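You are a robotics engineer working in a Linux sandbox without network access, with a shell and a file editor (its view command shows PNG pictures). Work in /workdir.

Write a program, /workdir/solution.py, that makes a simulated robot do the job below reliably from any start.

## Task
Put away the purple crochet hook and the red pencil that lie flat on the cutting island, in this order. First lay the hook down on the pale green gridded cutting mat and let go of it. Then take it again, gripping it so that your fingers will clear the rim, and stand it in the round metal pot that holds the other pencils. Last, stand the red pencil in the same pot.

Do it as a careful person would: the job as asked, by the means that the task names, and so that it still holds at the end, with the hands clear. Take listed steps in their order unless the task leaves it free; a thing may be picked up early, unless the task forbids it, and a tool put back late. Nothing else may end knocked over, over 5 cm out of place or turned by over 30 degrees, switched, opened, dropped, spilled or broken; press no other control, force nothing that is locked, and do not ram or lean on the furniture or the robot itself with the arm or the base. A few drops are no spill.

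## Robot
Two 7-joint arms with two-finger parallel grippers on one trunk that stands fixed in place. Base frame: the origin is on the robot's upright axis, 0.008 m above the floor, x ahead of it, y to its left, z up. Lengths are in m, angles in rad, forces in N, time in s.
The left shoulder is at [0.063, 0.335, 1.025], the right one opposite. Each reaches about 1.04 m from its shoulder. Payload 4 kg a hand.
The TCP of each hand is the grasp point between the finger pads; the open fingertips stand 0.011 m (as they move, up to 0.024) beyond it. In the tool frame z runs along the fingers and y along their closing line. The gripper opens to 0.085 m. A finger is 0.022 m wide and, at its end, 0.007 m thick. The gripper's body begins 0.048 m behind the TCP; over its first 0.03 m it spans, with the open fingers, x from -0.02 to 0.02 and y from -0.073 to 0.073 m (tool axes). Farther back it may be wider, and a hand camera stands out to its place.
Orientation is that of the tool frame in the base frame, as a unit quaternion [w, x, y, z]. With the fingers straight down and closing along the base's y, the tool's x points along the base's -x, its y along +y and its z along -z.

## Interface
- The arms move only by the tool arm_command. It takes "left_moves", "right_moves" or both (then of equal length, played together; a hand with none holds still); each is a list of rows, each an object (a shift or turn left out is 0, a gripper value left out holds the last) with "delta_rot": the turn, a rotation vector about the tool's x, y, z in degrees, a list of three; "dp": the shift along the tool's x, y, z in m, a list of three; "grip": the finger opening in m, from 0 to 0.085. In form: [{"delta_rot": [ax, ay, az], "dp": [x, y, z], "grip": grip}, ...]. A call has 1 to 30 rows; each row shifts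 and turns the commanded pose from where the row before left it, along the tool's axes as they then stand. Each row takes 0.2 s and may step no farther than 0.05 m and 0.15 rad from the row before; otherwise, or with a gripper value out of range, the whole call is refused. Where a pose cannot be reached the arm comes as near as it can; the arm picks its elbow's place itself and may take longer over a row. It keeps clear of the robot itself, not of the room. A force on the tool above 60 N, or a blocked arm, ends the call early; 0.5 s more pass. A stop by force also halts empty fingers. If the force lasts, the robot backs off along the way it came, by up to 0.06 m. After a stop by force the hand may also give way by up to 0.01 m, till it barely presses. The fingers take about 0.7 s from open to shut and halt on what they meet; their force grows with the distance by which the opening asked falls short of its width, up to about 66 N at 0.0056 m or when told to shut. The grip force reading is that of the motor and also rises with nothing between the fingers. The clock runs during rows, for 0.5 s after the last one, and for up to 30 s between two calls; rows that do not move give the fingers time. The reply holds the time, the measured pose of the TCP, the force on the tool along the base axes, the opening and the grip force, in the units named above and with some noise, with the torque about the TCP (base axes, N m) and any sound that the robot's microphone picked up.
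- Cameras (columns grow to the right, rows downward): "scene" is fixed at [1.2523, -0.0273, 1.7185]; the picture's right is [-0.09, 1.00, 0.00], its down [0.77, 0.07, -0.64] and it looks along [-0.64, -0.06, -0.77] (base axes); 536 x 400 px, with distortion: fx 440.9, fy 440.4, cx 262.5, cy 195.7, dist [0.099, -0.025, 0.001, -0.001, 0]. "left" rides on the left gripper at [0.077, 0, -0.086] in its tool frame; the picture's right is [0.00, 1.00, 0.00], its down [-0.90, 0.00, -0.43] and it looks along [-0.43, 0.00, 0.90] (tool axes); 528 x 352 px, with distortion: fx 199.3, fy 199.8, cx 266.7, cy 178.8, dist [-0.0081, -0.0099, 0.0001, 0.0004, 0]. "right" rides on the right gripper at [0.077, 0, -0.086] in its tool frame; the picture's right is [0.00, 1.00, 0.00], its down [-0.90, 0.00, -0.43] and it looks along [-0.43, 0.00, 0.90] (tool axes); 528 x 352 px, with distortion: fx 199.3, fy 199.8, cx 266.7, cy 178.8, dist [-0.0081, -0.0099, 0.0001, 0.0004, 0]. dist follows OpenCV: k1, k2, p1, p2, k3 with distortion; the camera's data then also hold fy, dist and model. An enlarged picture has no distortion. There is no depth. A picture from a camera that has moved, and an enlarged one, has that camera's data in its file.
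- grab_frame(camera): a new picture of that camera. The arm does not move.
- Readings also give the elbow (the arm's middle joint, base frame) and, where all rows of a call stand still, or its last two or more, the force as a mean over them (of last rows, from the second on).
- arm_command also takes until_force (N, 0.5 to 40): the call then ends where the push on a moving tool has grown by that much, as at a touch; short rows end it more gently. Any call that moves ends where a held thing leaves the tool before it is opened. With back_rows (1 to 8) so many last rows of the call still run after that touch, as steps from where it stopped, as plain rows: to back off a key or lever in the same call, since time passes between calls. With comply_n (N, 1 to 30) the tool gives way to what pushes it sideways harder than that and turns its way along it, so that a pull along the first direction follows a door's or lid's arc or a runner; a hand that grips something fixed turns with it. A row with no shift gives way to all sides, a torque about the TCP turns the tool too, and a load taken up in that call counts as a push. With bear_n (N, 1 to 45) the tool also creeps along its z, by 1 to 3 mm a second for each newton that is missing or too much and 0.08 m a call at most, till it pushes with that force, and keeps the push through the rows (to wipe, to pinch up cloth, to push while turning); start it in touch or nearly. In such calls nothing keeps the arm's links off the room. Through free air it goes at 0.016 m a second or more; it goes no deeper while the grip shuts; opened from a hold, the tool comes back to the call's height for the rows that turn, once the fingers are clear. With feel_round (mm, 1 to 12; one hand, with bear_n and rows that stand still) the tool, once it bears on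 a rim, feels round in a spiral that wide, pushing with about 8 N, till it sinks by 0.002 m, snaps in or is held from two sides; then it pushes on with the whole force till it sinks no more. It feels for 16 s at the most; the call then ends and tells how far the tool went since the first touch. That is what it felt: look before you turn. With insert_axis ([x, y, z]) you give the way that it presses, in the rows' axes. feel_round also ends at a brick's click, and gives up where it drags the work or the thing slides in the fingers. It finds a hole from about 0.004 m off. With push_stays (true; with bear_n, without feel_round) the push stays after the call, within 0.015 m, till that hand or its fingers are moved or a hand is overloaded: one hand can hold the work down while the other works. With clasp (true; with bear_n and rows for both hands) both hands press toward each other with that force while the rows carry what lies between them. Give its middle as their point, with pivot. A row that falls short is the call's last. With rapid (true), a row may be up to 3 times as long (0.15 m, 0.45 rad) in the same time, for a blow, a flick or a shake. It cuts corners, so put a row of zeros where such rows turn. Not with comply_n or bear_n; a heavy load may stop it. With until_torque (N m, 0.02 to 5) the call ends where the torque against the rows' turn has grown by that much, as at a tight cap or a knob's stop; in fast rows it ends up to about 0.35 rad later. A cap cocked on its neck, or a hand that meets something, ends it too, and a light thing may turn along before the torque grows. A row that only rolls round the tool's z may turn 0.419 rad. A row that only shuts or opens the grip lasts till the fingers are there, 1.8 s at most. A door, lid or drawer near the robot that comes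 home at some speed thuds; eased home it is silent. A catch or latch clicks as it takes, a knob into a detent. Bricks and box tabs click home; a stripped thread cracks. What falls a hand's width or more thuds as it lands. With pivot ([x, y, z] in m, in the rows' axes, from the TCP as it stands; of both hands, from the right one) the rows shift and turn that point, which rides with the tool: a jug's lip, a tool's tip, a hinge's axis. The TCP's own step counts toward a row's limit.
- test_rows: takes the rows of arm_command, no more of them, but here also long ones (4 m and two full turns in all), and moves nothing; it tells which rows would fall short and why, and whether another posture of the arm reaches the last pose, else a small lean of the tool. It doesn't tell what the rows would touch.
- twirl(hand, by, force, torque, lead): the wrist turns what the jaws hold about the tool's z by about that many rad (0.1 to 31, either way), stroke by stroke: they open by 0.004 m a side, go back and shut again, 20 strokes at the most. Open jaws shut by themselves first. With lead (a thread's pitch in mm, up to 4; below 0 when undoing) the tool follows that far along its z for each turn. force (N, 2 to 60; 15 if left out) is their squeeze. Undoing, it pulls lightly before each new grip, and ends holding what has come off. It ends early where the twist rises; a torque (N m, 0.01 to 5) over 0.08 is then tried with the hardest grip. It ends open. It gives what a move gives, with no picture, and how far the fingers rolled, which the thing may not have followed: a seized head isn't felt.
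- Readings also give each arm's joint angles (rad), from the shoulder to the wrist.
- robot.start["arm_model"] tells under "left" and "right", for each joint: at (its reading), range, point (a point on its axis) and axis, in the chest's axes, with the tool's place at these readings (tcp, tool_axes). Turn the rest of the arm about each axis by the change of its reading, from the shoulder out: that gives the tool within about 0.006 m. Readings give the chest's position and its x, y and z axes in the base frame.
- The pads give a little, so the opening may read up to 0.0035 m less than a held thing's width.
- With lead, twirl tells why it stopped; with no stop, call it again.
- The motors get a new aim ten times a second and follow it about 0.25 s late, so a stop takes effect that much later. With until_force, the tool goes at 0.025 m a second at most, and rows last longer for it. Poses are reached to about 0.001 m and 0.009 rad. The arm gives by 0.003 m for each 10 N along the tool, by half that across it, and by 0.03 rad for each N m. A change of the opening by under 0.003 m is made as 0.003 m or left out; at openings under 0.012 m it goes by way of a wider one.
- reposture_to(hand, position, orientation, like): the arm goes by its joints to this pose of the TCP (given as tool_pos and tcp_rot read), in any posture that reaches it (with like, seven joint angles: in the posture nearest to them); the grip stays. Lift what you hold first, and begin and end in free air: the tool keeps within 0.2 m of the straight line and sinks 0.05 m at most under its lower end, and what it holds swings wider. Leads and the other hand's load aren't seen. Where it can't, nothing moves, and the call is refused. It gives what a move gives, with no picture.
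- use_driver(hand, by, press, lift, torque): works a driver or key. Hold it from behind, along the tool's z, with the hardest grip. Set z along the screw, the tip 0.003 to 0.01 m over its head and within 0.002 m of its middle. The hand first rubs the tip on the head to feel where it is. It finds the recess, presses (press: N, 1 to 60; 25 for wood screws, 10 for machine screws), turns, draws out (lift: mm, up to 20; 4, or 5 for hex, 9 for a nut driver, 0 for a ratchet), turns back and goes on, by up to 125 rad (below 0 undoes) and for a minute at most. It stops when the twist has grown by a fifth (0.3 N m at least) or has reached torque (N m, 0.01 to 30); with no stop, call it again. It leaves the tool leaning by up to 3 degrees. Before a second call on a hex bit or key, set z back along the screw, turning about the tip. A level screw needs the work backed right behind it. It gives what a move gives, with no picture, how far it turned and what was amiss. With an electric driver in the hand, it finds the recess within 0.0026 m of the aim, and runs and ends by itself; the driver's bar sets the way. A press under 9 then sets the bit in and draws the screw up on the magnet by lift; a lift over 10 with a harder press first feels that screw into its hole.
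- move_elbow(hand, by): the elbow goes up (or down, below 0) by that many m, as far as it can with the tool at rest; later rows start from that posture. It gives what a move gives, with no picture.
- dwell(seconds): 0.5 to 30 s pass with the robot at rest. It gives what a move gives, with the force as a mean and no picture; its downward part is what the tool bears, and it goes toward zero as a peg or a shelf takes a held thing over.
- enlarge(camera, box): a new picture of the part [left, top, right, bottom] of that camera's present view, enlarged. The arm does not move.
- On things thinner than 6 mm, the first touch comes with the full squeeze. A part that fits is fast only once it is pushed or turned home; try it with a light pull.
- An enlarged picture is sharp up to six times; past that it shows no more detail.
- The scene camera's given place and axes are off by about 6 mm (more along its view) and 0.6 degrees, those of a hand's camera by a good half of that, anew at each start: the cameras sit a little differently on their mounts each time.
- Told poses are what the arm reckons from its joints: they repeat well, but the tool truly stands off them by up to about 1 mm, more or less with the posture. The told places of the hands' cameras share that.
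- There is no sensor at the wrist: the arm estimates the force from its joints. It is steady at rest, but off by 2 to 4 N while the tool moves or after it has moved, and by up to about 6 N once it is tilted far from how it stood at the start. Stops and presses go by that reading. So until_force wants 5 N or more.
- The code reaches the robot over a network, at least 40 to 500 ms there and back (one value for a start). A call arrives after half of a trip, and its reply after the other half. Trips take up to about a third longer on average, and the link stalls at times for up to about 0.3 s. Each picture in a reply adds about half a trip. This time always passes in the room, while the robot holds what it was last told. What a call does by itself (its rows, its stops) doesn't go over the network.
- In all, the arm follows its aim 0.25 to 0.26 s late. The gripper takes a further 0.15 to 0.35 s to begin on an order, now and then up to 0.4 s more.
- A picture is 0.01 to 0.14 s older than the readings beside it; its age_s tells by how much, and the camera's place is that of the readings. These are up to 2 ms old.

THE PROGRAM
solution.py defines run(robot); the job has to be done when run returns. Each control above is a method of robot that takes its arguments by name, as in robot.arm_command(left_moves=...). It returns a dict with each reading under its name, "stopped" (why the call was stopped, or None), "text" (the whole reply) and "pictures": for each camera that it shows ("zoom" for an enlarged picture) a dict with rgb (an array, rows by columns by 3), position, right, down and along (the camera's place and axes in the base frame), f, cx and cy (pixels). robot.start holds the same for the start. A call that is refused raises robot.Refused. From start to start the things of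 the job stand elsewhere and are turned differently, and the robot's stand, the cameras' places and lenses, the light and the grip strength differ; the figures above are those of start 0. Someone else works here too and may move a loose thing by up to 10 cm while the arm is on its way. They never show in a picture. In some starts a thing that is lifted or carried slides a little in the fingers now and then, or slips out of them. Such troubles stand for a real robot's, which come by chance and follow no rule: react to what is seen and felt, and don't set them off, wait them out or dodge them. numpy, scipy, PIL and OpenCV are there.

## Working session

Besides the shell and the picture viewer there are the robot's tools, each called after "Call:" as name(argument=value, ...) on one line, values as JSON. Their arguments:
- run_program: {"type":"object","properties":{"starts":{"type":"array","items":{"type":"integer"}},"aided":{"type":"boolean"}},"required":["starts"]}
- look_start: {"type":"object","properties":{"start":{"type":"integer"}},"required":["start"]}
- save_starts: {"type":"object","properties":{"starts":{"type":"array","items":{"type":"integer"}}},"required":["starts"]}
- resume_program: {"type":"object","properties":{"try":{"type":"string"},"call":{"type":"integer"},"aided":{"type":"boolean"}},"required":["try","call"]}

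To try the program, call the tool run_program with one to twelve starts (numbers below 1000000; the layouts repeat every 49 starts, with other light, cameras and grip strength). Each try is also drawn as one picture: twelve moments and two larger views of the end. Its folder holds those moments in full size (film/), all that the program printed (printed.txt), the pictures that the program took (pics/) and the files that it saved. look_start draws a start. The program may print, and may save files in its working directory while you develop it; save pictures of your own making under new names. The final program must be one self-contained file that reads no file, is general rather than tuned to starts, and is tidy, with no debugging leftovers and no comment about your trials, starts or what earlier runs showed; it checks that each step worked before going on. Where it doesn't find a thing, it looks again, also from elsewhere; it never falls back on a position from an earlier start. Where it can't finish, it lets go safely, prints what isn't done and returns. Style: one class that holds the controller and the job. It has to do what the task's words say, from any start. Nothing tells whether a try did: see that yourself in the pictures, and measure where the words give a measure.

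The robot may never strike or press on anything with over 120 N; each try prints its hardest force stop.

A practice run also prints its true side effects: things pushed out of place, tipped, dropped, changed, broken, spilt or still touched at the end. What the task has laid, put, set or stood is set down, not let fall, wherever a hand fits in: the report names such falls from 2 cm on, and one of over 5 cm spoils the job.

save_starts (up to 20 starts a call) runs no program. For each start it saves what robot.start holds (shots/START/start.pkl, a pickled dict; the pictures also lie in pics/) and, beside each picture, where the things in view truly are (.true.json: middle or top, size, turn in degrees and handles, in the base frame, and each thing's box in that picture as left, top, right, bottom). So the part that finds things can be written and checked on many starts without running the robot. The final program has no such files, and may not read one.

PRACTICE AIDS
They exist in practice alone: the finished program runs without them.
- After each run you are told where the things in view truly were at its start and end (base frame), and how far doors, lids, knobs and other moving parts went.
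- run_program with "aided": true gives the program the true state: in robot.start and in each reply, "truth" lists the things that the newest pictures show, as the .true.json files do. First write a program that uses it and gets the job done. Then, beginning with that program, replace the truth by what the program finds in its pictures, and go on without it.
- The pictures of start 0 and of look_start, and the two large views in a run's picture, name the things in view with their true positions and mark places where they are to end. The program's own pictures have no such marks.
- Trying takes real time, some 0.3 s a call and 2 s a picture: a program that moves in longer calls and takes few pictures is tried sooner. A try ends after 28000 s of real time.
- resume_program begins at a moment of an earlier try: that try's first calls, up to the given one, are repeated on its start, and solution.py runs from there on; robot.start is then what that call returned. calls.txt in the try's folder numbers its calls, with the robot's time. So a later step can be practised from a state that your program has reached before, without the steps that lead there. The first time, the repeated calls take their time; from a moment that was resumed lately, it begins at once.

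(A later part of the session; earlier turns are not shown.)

```bash
cd /workdir && cat src/a_head.py && cat src/e_steps.py
```

```text
"""Put away a crochet hook and a red pencil.

The hand cameras survey the island. The hook is laid on the bare cutting mat and
let go. It is taken again near its tip with the hand leaning far over, swung
upright, and set down butt first in a gap between the pencils in the pot, with
the fingers above the rim. The red pencil follows it into the pot. A rod that
lies so that its tip can't be taken is first laid down another way round.
"""
from collections import namedtuple
from contextlib import suppress
from itertools import product

import cv2
import numpy as np
from scipy import ndimage
from scipy.spatial import cKDTree
from scipy.spatial.transform import Rotation

# A rod's length, the length, width and height of its coloured body from the butt on, the width
# of the neck beyond that, the share of its lean that may be sideways without it rocking on its
# butt when let go, and how far from the butt it can be gripped.
Rod = namedtuple("Rod", "length body width height neck sideways reaches")
# A grasp: the hand, the rod, the pinched point in the tool frame, its distance from the butt,
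# the turn of the camera's side from the rod's way (0 or pi), the hand's lean along the rod, and
# the small angle by which the rod veers toward one finger.
Grasp = namedtuple("Grasp", "hand name point reach turn pitch veer", defaults=[0.0])
# A picture in log colour, the pixels that the own gripper doesn't hide, and the camera matrix.
View = namedtuple("View", "image valid matrix")

RODS = {"hook": Rod(0.146, 0.090, 0.012, 0.011, 0.006, 0.2, (0.014, 0.03, 0.05, 0.072, 0.135)),
        "pencil": Rod(0.160, 0.145, 0.009, 0.008, 0.006, 0.6, (0.014, 0.04, 0.075, 0.11, 0.141))}
POT_RADIUS, POT_HEIGHT, POT_FLOOR, PENCIL_FEET, PENCIL_TOPS = 0.052, 0.120, 0.004, 0.0245, 0.195
MAT_THICKNESS, RIM_MARGIN, PENCIL_LEAN, WORST_SAG = 0.003, 0.007, 0.15, 0.5

HANDS = {"left": 1, "right": -1}
UP = np.array([0.0, 0.0, 1.0])
CAMERA = np.array([0.077, 0.0, -0.086])
UPPER_ARM, FOREARM, WRIST = 0.421, 0.314, 0.309
USUAL_POSTURE = [0.0, 0.0, 0.0, 1.3, 0.0, 1.3, 0.0]
ELBOW_SWIVELS = np.radians([0, -50, 45, 90])[:, None]
FINGERTIP, HALF_FINGER, WIDE_OPEN = 0.024, 0.011, 0.085
EYE_HEIGHT, LONGEST_SPAN = 1.34, 0.729
HOVER, PLAY, PAD_LIFT = 0.035, 0.016, 0.001
STEP_COST, WORST_COST, MOST_STEPS, MOST_TROUBLES = 7.0, 400.0, 60, 18

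# The map of the work area in front of the robot.
MAP_CORNER, MAP_SHAPE, CELL = np.array([0.2, -0.7]), (260, 350), 0.004


class Trouble(Exception):
    """A step did not work out. Its weight is how much of the job's patience that uses up."""

    def __init__(self, reason, weight=1):
        super().__init__(reason)
        self.weight = weight


def way(heading):
    """The level unit vectors of headings."""
    return np.stack([np.cos(heading), np.sin(heading), np.zeros_like(heading, float)], -1)


def bearing(vector):
    return np.arctan2(vector[..., 1], vector[..., 0])


def wrap(angle):
    return (angle + np.pi) % (2 * np.pi) - np.pi


def norm(vector):
    return np.linalg.norm(vector, axis=-1)


def dot(a, b):
    return np.sum(a * b, -1)


def excess(value, start, scale):
    """A cost that sets in where value passes start and is 1 one scale farther on."""
    return np.maximum((value - start) / scale, 0) ** 2


def middle(values):
    """The median along the first axis of the values that are known."""
    return np.ma.median(np.ma.masked_invalid(values), axis=0).filled(np.nan)


def tool_axes(angles):
    """Tool axes, as columns, for heading, pitch and roll. The camera's side faces the heading,
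    the fingers swing that way by pitch from straight down, and the hand leans left by roll."""
    heading, pitch, roll = angles[..., 0], angles[..., 1:2], angles[..., 2:]
    ahead, top = way(heading), np.cos(roll) * UP + np.sin(roll) * way(heading + np.pi / 2)
    x, z = np.cos(pitch) * ahead + np.sin(pitch) * top, np.sin(pitch) * ahead - np.cos(pitch) * top
    return np.stack([x, np.cross(z, x), z], -1)


def tool_pose(tcp, axes):
    """Poses: the place of the TCP followed by heading, pitch and roll."""
    heading = bearing(axes[..., 1]) + np.pi / 2
    pitch = np.arctan2(dot(axes[..., 2], way(heading)), dot(axes[..., 0], way(heading)))
    return np.concatenate([tcp, np.stack([heading, pitch, np.arcsin(axes[..., 2, 1])], -1)], -1)


def camera_pose(eye, heading, pitch):
    """The pose that puts a hand's camera at a place."""
    angles = np.array([heading, pitch, 0.0])
    return np.r_[eye - tool_axes(angles) @ CAMERA, angles]


def raised(poses, height):
    return poses + np.array([0, 0, height, 0, 0, 0])


def tipping(heading, angle):
    """Rotation matrices that tip what is upright by an angle toward a heading."""
    turns = np.asarray(angle)[..., None] * way(heading + np.pi / 2)
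    return Rotation.from_rotvec(turns.reshape(-1, 3)).as_matrix().reshape(*turns.shape, 3)


def rod_in_hand(grasp):
    """The butt and the direction of a held rod in the tool frame."""
    axis = np.cos(grasp.turn) * np.array([np.cos(grasp.pitch), grasp.veer, np.sin(grasp.pitch)])
    return grasp.point - grasp.reach * axis, axis


def thickness(grasp):
    rod = RODS[grasp.name]
    return rod.width if grasp.reach < rod.body else rod.neck


def along_rod(place, distances):
    """Points on a rod whose place is its butt followed by its heading and its slope."""
    ahead = np.cos(place[4]) * way(place[3]) + np.sin(place[4]) * UP
    return place[:3] + np.asarray(distances)[..., None] * ahead


def swung(place, reach, angle):
    """The place of a rod that is turned level about a point so far from its butt."""
    turned = place + [0, 0, 0, angle, 0]
    return np.r_[place[:3] + along_rod(place, reach) - along_rod(turned, reach), turned[3:]]


def project(matrix, points):
    seen = points @ matrix[:, :3].T + matrix[:, 3]
    return seen[..., :2] / np.maximum(seen[..., 2:], 1e-6)


def sample(image, pixels):
    """The values of an image at a two-dimensional array of pixels; zero outside it."""
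    pixels = np.clip(pixels, -9, 9999).astype(np.float32)
    return cv2.remap(image, pixels[..., 0], pixels[..., 1], cv2.INTER_LINEAR)


def disc(radius):
    return cv2.getStructuringElement(cv2.MORPH_ELLIPSE, (2 * radius + 1, 2 * radius + 1))


def hand_spheres(opening):
    """Spheres (x, y, z, radius) in the tool frame that fill out the gripper and the wrist."""
    back = np.sqrt(0.0572 ** 2 - (opening / 2 - 0.005) ** 2) - 0.0572
    pad, spheres = opening / 2, []
    joint, knuckle = np.array([pad + 0.026, back - 0.028]), np.array([0.054 + 0.1 * opening, 1.5 * back - 0.064])
    for side, face in product((-1, 1), (-1, 1)):
        spheres += [(face * 0.007, side * (pad + 0.0035), back + 0.020, 0.0045),
                    (face * 0.005, side * (pad + 0.007), back + 0.010, 0.0075),
                    (face * 0.005, side * (pad + 0.007), back - 0.003, 0.0075),
                    (face * 0.006, side * joint[0], joint[1], 0.008)]
        spheres += [(face * 0.012, side * ((pad + 0.009) * (1 - t) + 0.013 * t),
                     (back - 0.019) * (1 - t) - 0.077 * t, 0.008) for t in (0, 0.3, 0.6)]
    for side in (-1, 1):
        spheres += [(0, side * y, z, 0.013) for y, z in ((joint + knuckle) / 2, knuckle, (0.04, -0.08))]
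        spheres += [(0, side * 0.014, -0.088, 0.028), (0.06, side * 0.024, -0.16, 0.026)]
    spheres += [(0, 0, -0.11, 0.039), (0, 0, -0.135, 0.04), (-0.043, 0, -0.097, 0.019), (-0.043, 0, -0.116, 0.019),
                (0.084, 0, -0.10, 0.024), (0.055, 0, -0.112, 0.014), (0, 0, -WRIST, 0.058)]
    spheres += [(0, 0, z, 0.046) for z in (-0.165, -0.2, -0.235, -0.27)]
    return np.array(spheres)


def rod_spheres(grasp):
    """Spheres in the tool frame that fill out a held rod, from its butt to its tip."""
    (butt, axis), rod = rod_in_hand(grasp), RODS[grasp.name]
    along = np.linspace(0.004, rod.length - 0.002, 20)
    return np.c_[butt + along[:, None] * axis, np.where(along < rod.body, rod.width, rod.neck) / 2]

    # ------------------------------------------------------------------ looking round

    def survey(self):
        """Look over the whole island with both hands, from other places each time."""
        if self.field is None:
            self.follow({hand: raised(self.pose(hand), max(EYE_HEIGHT - 0.11 - self.pose(hand)[2], 0))
                         for hand in HANDS})
        stations = [(0.43, 0.24), (0.55, 0.28), (0.67, 0.24), (0.63, 0.10), (0.47, 0.09), (0.36, 0.14)]
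        if self.top is not None:
            stations = list(stations + self.random.uniform([-0.03, 0], [0.01, 0.06], (len(stations), 2)))
        shots = {hand: [] for hand in HANDS}
        for hand in HANDS:
            if self.field is not None:
                self.park(hand)
            self.grip(hand, WIDE_OPEN)
        for pair in zip(stations, stations[::-1]):
            stopped = self.follow({hand: camera_pose(np.array([x, side * y, EYE_HEIGHT]), 0, x)
                                   for (hand, side), (x, y) in zip(HANDS.items(), pair)})
            if stopped:
                raise Trouble(stopped)
            for hand in HANDS:
                shots[hand].append(self.snap(hand, [64, 0, 464, 267]))
        for hand in HANDS:
            if not self.mount[hand].any():
                self.calibrate(hand, shots[hand])
        self.map_island({hand: [self.view(hand, *shot) for shot in series] for hand, series in shots.items()})

    def map_island(self, views):
        """Set the maps and find the pot and the rods, from each hand's views."""
        self.mapped = self.inspected = False
        mosaic, plain = self.map_surfaces(views, self.map_heights(views))
        views = views["left"] + views["right"]
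        pot = self.find_pot(views)
        if pot is None:
            raise Trouble("the pot was not found")
        self.pot, cells = pot, self.level_grid(MAP_CORNER, MAP_SHAPE, CELL, self.top)
        self.relief[(norm(cells - self.pot) < POT_RADIUS + 0.025) & (self.relief > 0.07)] = 0
        self.relief[norm(cells - self.pot) < POT_RADIUS + 0.008] = 0
        self.lying = {name: self.find_rod(name, views) for name in set(RODS) - self.standing}
        self.lying = {name: place for name, place in self.lying.items() if place is not None}
        self.map_free_top(plain & (norm(cells - self.pot) > POT_RADIUS + 0.02))
        self.tidy_relief(mosaic)
        self.map_gaps()
        self.pencils, self.mapped = [], True
        self.set_stems([])

    def set_stems(self, stems):
        """Note what stands in the pot. Where nothing is known, there may be pencils all round."""
        ring = way(np.radians(np.arange(0, 360, 10)))
        stems = stems or zip(self.pot + PENCIL_FEET * ring, self.pot + POT_RADIUS * ring + PENCIL_TOPS * UP)
        self.stems = cKDTree(np.vstack([np.linspace(foot, top, 80) for foot, top in stems]))

    def look_round(self, place, half, bottom, top):
        """Views of a block round a place from four sides above it, by the nearer hand."""
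        hand = self.held.hand if self.held else min(HANDS, key=lambda h: norm(place[:3] - self.shoulders[h]))
        heading, views = bearing(place[:3] - self.shoulders[hand]), []
        far = norm(place[:2] - self.shoulders[hand][:2])
        back, pitch = max(far - 0.7, 0), 0.6 + 1.5 * max(far - 0.7, 0)
        for ahead, left in ((-0.1, 0), (-0.05, 0.06), (0, 0), (-0.05, -0.06)):
            eye = np.r_[place[:2], EYE_HEIGHT] + (ahead - back) * way(heading) + left * way(heading + np.pi / 2)
            pose = self.within_reach(hand, camera_pose(eye, heading, pitch))
            if views:
                self.go(hand, pose, 0.03)
            else:
                self.travel(hand, pose)
                if not self.held:
                    self.grip(hand, WIDE_OPEN)
            views.append(self.look_at(hand, self.block(place, half, self.top + bottom, self.top + top)))
        return views

    def glimpse_pot(self):
        """Where the scene camera sees the pot; not a number if it doesn't."""
        rim = self.top + POT_HEIGHT
        pot = self.find_pot([self.look_at("scene", self.block(self.pot, 0.16, rim, rim))], self.pot)
        return np.full(3, np.nan) if pot is None else pot

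    def inspect_pot(self):
        """Find the pot's place exactly, its pencils, and which of the rods stand in it."""
        self.glimpse = self.glimpse_pot()
        for half in (0.062, 0.17, 0.062):
            views = self.look_round(self.pot, half, POT_HEIGHT - 0.02, POT_HEIGHT + 0.05)
            pot = self.find_pot(views, self.pot)
            if pot is None:
                continue
            moved, self.pot = norm(pot - self.pot) > 0.015, pot
            if moved:
                self.pencils = []
            elif half < 0.1:
                rods = {name: self.find_standing(name, views) for name in RODS
                        if name not in self.lying and not (self.held and self.held.name == name)}
                self.standing = {name for name in rods if rods[name]}
                self.pencils += self.find_pencils(views) + self.find_shafts(views)
                self.set_stems(self.pencils + [rods[name] for name in self.standing])
                self.inspected = True
                return
        self.mapped = self.inspected = False
        raise Trouble("the pot is no longer where it was")

    def locate(self, name):
        """Look for a rod round where it was last, then in the pot, then all over the island."""
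        place = self.last_seen.pop(name, None)
        if place is not None:
            place = self.find_rod(name, self.look_round(place, 0.2, 0, 0.03), place)
        if place is not None and norm(along_rod(place, RODS[name].length / 2)[:2] - self.pot[:2]) > POT_RADIUS:
            self.lying[name] = place
            return
        self.inspect_pot()
        if name not in self.standing:
            self.survey()
            if name not in self.lying:
                raise Trouble(f"the {name} was not found", weight=4)

    def lose(self, name, near):
        """Forget where a rod is, except roughly."""
        self.lying.pop(name, None)
        self.held, self.last_seen[name] = None, near[:3]

    # ------------------------------------------------------------------ the steps

    def hover(self, hand, pose, *heights):
        return self.within_reach(hand, np.array([raised(pose, height) for height in heights]))

    def check_hold(self):
        if self.opening(self.held.hand) < 0.003:
            raise Trouble(f"the {self.held.name} has slipped out")

    def feel_top(self, hand):
        """Correct the height of the top, and of all that is on it, by fingertips that rest on the ground."""
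        tcp, axes = self.frame(hand)
        shift = tcp[2] - np.abs(axes[2]) @ [HALF_FINGER, self.opening(hand) / 2 + 0.007, FINGERTIP] - self.ground(tcp)
        if -0.012 < shift < 0.007:
            self.felt.append(self.top + shift)
            shift = np.median(self.felt) - self.top
            self.top += shift
            for places in (self.pot, self.spots, *self.lying.values()):
                places[..., 2] += shift

    def confirm(self, hand, name):
        """Make sure from a hovering hand that a rod lies about where it should, and note just where."""
        rod, place = RODS[name], self.lying[name]
        ends = along_rod(place, [-0.03, rod.length + 0.02])
        view = self.look_at(hand, np.vstack([self.block(end, 0.025, end[2], end[2]) for end in ends]))
        fit = self.fit_rod(name, self.without_pot(view), np.r_[along_rod(place, rod.body / 2), place[3:]])
        seen = fit and np.r_[along_rod(fit[0], -rod.body / 2), fit[0][3:]]
        self.debug = fit and (seen, fit[1], fit[2])
        if not fit or fit[1] < 0.45 or norm(seen[:2] - place[:2]) > 0.012 or abs(seen[3] - place[3]) > 0.1:
            self.lose(name, ends.mean(0))
            raise Trouble(f"the {name} is not where it was expected")
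        self.lying[name] = seen
        return seen

    def pick(self, name):
        """Grip a rod that lies flat and lift it a little."""
        grasp, roll, skew = self.choose_grasp(name)
        hand, planned = grasp.hand, self.poses_at(grasp, swung(self.lying[name], grasp.reach, skew), roll)
        self.travel(hand, self.hover(hand, planned, HOVER)[0], thickness(grasp) + PLAY)
        self.missed.append((hand, planned))
        place = self.confirm(hand, name)
        goal = self.poses_at(grasp, swung(place, grasp.reach, skew), roll)
        self.lose(name, along_rod(place, RODS[name].length / 2))
        self.go(hand, self.hover(hand, goal, HOVER - 0.01, 0.011), 0.01)
        if self.touch(hand, goal[2], 0.015 if place[4] == 0 else 0.003):
            self.feel_top(hand)
            self.go(hand, raised(self.pose(hand), PAD_LIFT - 0.8 * PLAY * abs(np.sin(roll))))
        if self.pose(hand)[2] > goal[2] + 0.008:
            raise Trouble(f"something keeps the hand from the {name}")
        self.grip(hand, 0)
        if not 0.003 < self.opening(hand) < RODS[name].width + 0.003:
            raise Trouble(f"the grip missed the {name}")
        self.held = self.taken = grasp
        self.missed.pop()
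        self.go(hand, self.hover(hand, self.pose(hand), HOVER), 0.01)

    def lay(self, spot, roll):
        """Lay the held rod down at a spot and let go of it. One that has sagged is swung down about its butt."""
        hand, name, goal = self.held.hand, self.held.name, self.poses_at(self.taken, spot, roll)
        sags, heights = np.linspace([max(self.held.pitch - self.taken.pitch, 0), HOVER], [0, 0.012], 4).T[..., None]
        shifts = self.held.reach * ((1 - np.cos(sags)) * way(goal[3]) + np.sin(sags) * UP) + heights * UP
        descent = self.within_reach(hand, goal + np.c_[shifts, 0 * shifts])
        self.travel(hand, descent[0])
        self.check_hold()
        self.go(hand, descent[1:], 0.01)
        if not self.touch(hand, goal[2], 0.010):
            raise Trouble(f"there is nothing to lay the {name} on")
        self.go(hand, raised(self.pose(hand), PAD_LIFT + PLAY / 2 * abs(np.sin(roll))))
        self.grip(hand, self.opening(hand) + PLAY)
        self.held, self.lying[name] = None, spot
        self.laid.add(name)
        self.go(hand, self.hover(hand, self.pose(hand), HOVER), 0.01)
        self.confirm(hand, name)

    def stand(self, path):
        """Lead the held rod into the pot, set it down with the fingers clear of the rim, and let go of it."""
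        hand, name = self.held.hand, self.held.name
        self.travel(hand, path[0])
        if not self.can_follow(hand, path, 0.012):
            self.missed.append((hand, path[-1]))
            raise Trouble(f"the {hand} arm can't follow the way into the pot")
        if norm(self.glimpse_pot() - self.glimpse) > 0.015:
            self.inspected = False
            raise Trouble("the pot has been moved")
        seen = self.measure_hold()
        self.check_hold()
        if seen is None:
            self.held = self.taken._replace(pitch=self.taken.pitch + WORST_SAG)
            return self.put_down(False)
        if abs(seen.pitch - self.held.pitch) > 0.05 or abs(seen.veer - self.held.veer) > 0.028:
            self.held = seen
            raise Trouble(f"the {name} has turned in the fingers")
        room = self.stem_gaps(path, hand_spheres(self.opening(hand) + PLAY / 2)).min() - 0.011
        opening = self.opening(hand) + PLAY / 2 + np.clip(2 * room, 0, PLAY / 2)
        spheres = hand_spheres(opening)
        lowest = path[-1, :3] + spheres[:, :3] @ tool_axes(path[-1, 3:]).T
        leeway, near = np.min(self.gaps(lowest, entering=True) - spheres[:, 3]), raised(path[-1], 0.012)
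        self.missed.append((hand, path[-1]))
        self.inspected = False
        try:
            self.go(hand, np.vstack([path[path[:, 2] > near[2]], near]), 0.005, until_force=10)
            if self.touch(hand, path[-1, 2], np.clip(leeway, -0.004, 0.004)):
                self.go(hand, raised(self.pose(hand), 2 * PAD_LIFT))
            self.grip(hand, opening)
            self.lose(name, self.pot)
            self.missed.pop()
        finally:
            self.withdraw(hand, path)

    def withdraw(self, hand, path):
        """Take a hand back along its path into the pot. A rod that can't be drawn out is left in there."""
        for _ in range(3):
            passed = 1 + np.sum(path[1:, 2] > self.pose(hand)[2] + 0.005)
            self.follow({hand: path[:passed][::-1]}, 0.008)
            if self.pose(hand)[2] > path[0, 2] - 0.02:
                return
        if self.held:
            self.grip(hand, self.opening(hand) + PLAY / 2)
            self.lose(self.held.name, self.pot)

    def put_down(self, into_pot):
        """Take the held rod into the pot, or else to the spot from which it goes there best."""
        self.check_hold()
        cost, path = self.plan_entry(self.held) if into_pot else (np.inf, None)
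        costs, rolls = self.rate_places(self.taken, self.spots, True)
        best = np.argmin(costs + self.outlook)
        if cost < costs[best] + self.outlook[best]:
            self.stand(path)
        else:
            self.lay(self.spots[best], rolls[best])

    def recover(self):
        """After trouble, note a rod that was lost and take low hands up from the top."""
        if self.held and self.opening(self.held.hand) < 0.003:
            self.lose(self.held.name, self.pose(self.held.hand))
        for hand in HANDS:
            pose = self.pose(hand)
            if not self.held and self.opening(hand) < 0.015:
                self.grip(hand, self.opening(hand) + PLAY)
            if self.top and pose[2] < self.top + 0.05:
                self.follow({hand: self.hover(hand, pose, HOVER)}, 0.01)

    def advance(self, name):
        """Take the next step toward having a rod stand in the pot."""
        if self.mapped and not self.inspected:
            self.inspect_pot()
        elif self.held:
            self.put_down(self.inspected and self.held.name not in self.awaits_mat)
        elif not self.mapped:
            self.survey()
        elif name not in self.lying:
            self.locate(name)
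        else:
            if name in self.laid and self.mat[self.cells(along_rod(self.lying[name], [0, RODS[name].length]))].all():
                self.awaits_mat.discard(name)
            self.pick(name)

    def attempt(self, step, *arguments):
        """Take a step, and recover if it goes wrong. Returns the weight of the trouble, if any."""
        try:
            step(*arguments)
            return 0
        except (Trouble, self.robot.Refused) as trouble:
            print(trouble)
            with suppress(Trouble, self.robot.Refused):
                self.recover()
            return getattr(trouble, "weight", 1)

    def let_go(self):
        """Set down what is still held."""
        for _ in range(3):
            if self.held:
                self.attempt(self.put_down, False)
        if self.held:
            hand = self.held.hand
            self.attempt(self.touch, hand, self.top, 0)
            self.grip(hand, self.opening(hand) + PLAY)
            self.held = None
            self.attempt(self.recover)

    def put_away(self, name):
        """Work at a rod until it is seen to stand in the pot, or there is no hope left of that."""
        troubles = 0
        for _ in range(MOST_STEPS):
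            troubles += self.attempt(self.advance, name)
            if name in self.standing or troubles >= MOST_TROUBLES:
                break
        self.let_go()

    def run(self):
        for name in RODS:
            self.put_away(name)
        if self.field is not None:
            for hand in HANDS:
                self.attempt(self.park, hand)
        for name in self.awaits_mat:
            print(f"Not done: the {name} was not laid on the cutting mat.")
        for name in sorted(set(RODS) - self.standing):
            print(f"Not done: the {name} does not stand in the pot.")


def run(robot):
    Job(robot).run()
```

```bash
cd /workdir && cat dev/sub.py && cat dev/entry_ev.py && cat src/b_move.py
```

```text
def sub(f,a,b):
    f='/workdir/src/'+f; s=open(f).read(); assert s.count(a)==1,(f,a,s.count(a)); open(f,'w').write(s.replace(a,b))
def between(f,a,b,new):
    f='/workdir/src/'+f; s=open(f).read(); assert s.count(a)==1,(f,a,s.count(a)); i=s.index(a); k=s.index(b,i+1); open(f,'w').write(s[:i]+new+s[k:])
import pickle,numpy as np,sys,types,importlib
sys.path.insert(0,'/workdir')
S=importlib.import_module(sys.argv[1])
st=pickle.load(open('dev/states.pkl','rb'))
def job(s,turn=0):
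    j=S.Job(types.SimpleNamespace(start=s['start']))
    j.relief,j.top,j.pot=s['relief'],s['top'],s['pot']
    R=S.Rotation.from_rotvec([0,0,turn]).as_matrix()
    j.pencils=[(j.pot+R@(a-j.pot),j.pot+R@(b-j.pot)) for a,b in s['pencils']]
    return j
def az(j,s,p): return np.degrees(S.wrap(S.bearing(p-j.pot)-np.radians(s['yaw'])))
def describe(j,s,g,c,path):
    p=path[-1]; A=S.tool_axes(p[3:]); b,a=S.rod_in_hand(g); foot=p[:3]+A@b; u=A@a
    at=foot+u*(0.116/u[2])-j.pot; w=S.way(S.bearing(u)); bb=at[:2]@w[:2]; fall=-bb+np.sqrt(bb*bb-at[:2]@at[:2]+.045**2)
    gaps=[]
    for op in (.008,.016):
        sp=S.hand_spheres(S.thickness(g)+op); gaps.append(1000*min((j.stems.query(q[:3]+sp[:,:3]@S.tool_axes(q[3:]).T)[0]-sp[:,3]).min() for q in path))
    v=at+fall*w+j.pot-foot; v/=S.norm(v)
    return '%s%2.0f c%3.0f az%4.0f rel%4.0f f%2.0f g%2.0f/%2.0f'%(g.hand[0],np.degrees(g.pitch),min(c,999),az(j,s,at+j.pot),np.degrees(S.wrap(S.bearing(u)-p[3])),1000*fall,*gaps),(foot,foot+v*S.RODS[g.name].length)
for L in sorted(st):
    if len(sys.argv)>2 and str(L) not in sys.argv[2:]: continue
    s=st[L]; j=job(s)
    # keep only the pot's own pencils
    own=np.array([-152,-102,-8,10,102,151])
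    j.pencils=[(a,b) for a,b in j.pencils if np.abs(S.wrap(np.radians(az(j,s,b)-own))).min()<0.22]
    j.map_gaps(); stems=list(j.pencils); o='%2d y%4.0f'%(L,s['yaw'])
    for name in S.RODS:
        j.set_stems(stems)
        plans=sorted([(*j.plan_entry(g),g) for g in j.grasps(name)],key=lambda x:x[0])
        t,stem=describe(j,s,plans[0][2],*plans[0][:2]); o+=' || '+t
        other=[p for p in plans if p[2].hand!=plans[0][2].hand][0]
        o+=' | '+describe(j,s,other[2],*other[:2])[0]; stems.append(stem)
    print(o,flush=True)


class Job:
    """The controller and the job."""

    def __init__(self, robot):
        self.robot, self.reading, self.random = robot, robot.start, np.random.default_rng(0)
        chest, model = np.array(robot.start["chest position"]), robot.start["arm_model"]
        self.shoulders = {hand: chest + np.array(model[hand]["point"][0]) * [1, 1, 0] for hand in HANDS}
        self.mount = {hand: np.zeros(3) for hand in HANDS}
        self.top = self.relief = self.field = self.mat = self.bare = self.free = self.astray = None
        self.pot = self.glimpse = self.stems = self.taken = self.held = self.spots = self.outlook = None
        self.lying, self.last_seen, self.standing, self.missed, self.felt = {}, {}, set(), [], []
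        self.pencils, self.awaits_mat, self.laid = [], {"hook"}, set()
        self.mapped = self.inspected = False

    # ------------------------------------------------------------------ moving

    def frame(self, hand, reading=None):
        """The place and the axes of a tool."""
        reading = reading or self.reading
        turn = Rotation.from_quat(np.roll(reading[hand + "_tcp_rot"], -1))
        return np.array(reading[hand + "_tool_pos"]), turn.as_matrix()

    def pose(self, hand):
        return self.unwound(hand, tool_pose(*self.frame(hand)))

    def opening(self, hand):
        return self.reading[hand + "_grip_width"]

    def span(self, hand, poses):
        """From the shoulder to the wrist."""
        return poses[..., :3] - WRIST * tool_axes(poses[..., 3:])[..., 2] - self.shoulders[hand]

    def unwound(self, hand, poses):
        """The same poses, with headings within half a turn of the way the arm points."""
        outward, poses = bearing(self.span(hand, poses)), np.array(poses)
        poses[..., 3] = outward + wrap(poses[..., 3] - outward)
        return poses

    def within_reach(self, hand, poses):
        """The poses, drawn toward the shoulder where the arm is too short for them."""
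        span, poses = self.span(hand, poses), np.array(poses)
        poses[..., :3] -= span * np.maximum(1 - LONGEST_SPAN / norm(span), 0)[..., None]
        return poses

    def rows(self, hand, poses, stride, swing):
        """The rows that lead a hand through poses, in steps of at most stride (m) and swing (rad)."""
        corners = np.vstack([self.pose(hand), self.unwound(hand, poses)])
        moves = np.diff(corners, axis=0)
        sizes = np.maximum(norm(moves[:, :3]) / stride, np.abs(moves[:, 3:]).sum(1) / swing)
        marks = np.r_[0, np.cumsum(sizes + 1e-9)]
        at = np.linspace(0, marks[-1], int(marks[-1]) + 2)
        poses = np.stack([np.interp(at, marks, column) for column in corners.T], -1)
        axes = tool_axes(poses[:, 3:])
        back = axes[:-1].transpose(0, 2, 1)
        shifts = np.einsum("nij,nj->ni", back, np.diff(poses[:, :3], axis=0))
        turns = np.degrees(Rotation.from_matrix(back @ axes[1:]).as_rotvec())
        return [{"dp": shift.tolist(), "delta_rot": turn.tolist()} for shift, turn in zip(shifts, turns)]

    def follow(self, paths, stride=0.03, **options):
        """Lead hands through their poses together, as far as they reach. Returns what stopped them, or None."""
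        rows = {hand: self.rows(hand, poses, stride, min(4 * stride, 0.13)) for hand, poses in paths.items()}
        count = max(map(len, rows.values()))
        for first in range(0, count, 30):
            moves = {hand + "_moves": (series + [{}] * count)[first:min(first + 30, count)]
                     for hand, series in rows.items()}
            self.reading = self.robot.arm_command(**moves, **options)
            if self.reading["stopped"] or "out of reach" in self.reading["text"]:
                break
        return self.reading["stopped"]

    def can_follow(self, hand, poses, stride):
        """Whether an arm can go through poses from the posture that it is in."""
        rows = self.rows(hand, poses, stride, 6 * stride)[:30]
        return "every row is in reach" in self.robot.test_rows(**{hand + "_moves": rows})["text"]

    def go(self, hand, poses, stride=0.02, **options):
        """Lead a hand through poses and make sure that it is at the last."""
        goal = np.atleast_2d(poses)[-1]
        for _ in range(2):
            stopped = self.follow({hand: poses}, stride, **options)
            if stopped:
                raise Trouble(stopped)
            miss = self.pose(hand) - self.unwound(hand, goal)
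            miss = max(norm(miss[:3]), 0.1 * norm(miss[3:]))
            if not 0.0012 < miss < 0.01:
                break
            poses = goal
        if miss > max(0.004, stride / 4):
            self.missed.append((hand, goal))
            raise Trouble(f"the {hand} arm fell short of its goal")

    def travel(self, hand, goal, opening=None):
        """Take a hand to a pose by a clear route, with the other hand out of the way."""
        for other in set(HANDS) - {hand}:
            self.park(other)
        if not self.held:
            self.untangle(hand)
        if opening:
            self.grip(hand, opening)
        self.go_round(hand, goal)

    def untangle(self, hand):
        """Give an arm with a flipped wrist or a wound-up shoulder its usual posture again, high up."""
        joints = self.reading[hand + "_joint angles"]
        if joints[5] < 0 or abs(joints[0]) > 1.25 + max(joints[1], 0):
            with suppress(Trouble, self.robot.Refused):
                self.go_round(hand, np.array([0.5, 0.42 * HANDS[hand], EYE_HEIGHT + 0.03, 0, 0.9, 0]))
                self.reading = self.robot.reposture_to(hand=hand, position=self.reading[hand + "_tool_pos"],
                                                       orientation=self.reading[hand + "_tcp_rot"], like=USUAL_POSTURE)

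    def park(self, hand):
        rest = camera_pose(np.array([0.38, 0.42 * HANDS[hand], EYE_HEIGHT + 0.02]), 0, 0.2)
        if norm(self.pose(hand) - rest) > 0.03:
            self.go_round(hand, rest)

    def go_round(self, hand, goal):
        for boldness in (1, 1.5, 2):
            route = self.plan_route(hand, goal, boldness)
            if self.can_follow(hand, route, 0.06):
                return self.go(hand, route, 0.03)
        self.missed.append((hand, goal))
        raise Trouble(f"the {hand} arm has no way to its goal")

    def grip(self, hand, opening):
        if abs(opening - self.opening(hand)) > 0.002:
            self.reading = self.robot.arm_command(**{hand + "_moves": [{"grip": float(opening)}]})

    def touch(self, hand, height, beyond):
        """Lower a hand gently to a height or somewhat beyond. Returns whether it met something.
        The force reading is rough, so a stop that comes early is put to the test once more."""
        goal = raised(self.pose(hand), height - beyond - self.pose(hand)[2])
        for _ in range(2):
            stopped = self.follow({hand: goal}, 0.0015, until_force=6)
            if stopped and "force" not in stopped:
                raise Trouble(stopped)
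            if self.pose(hand)[2] < height + 0.004:
                break
        return bool(stopped) or self.pose(hand)[2] > goal[2] + 0.0025
```

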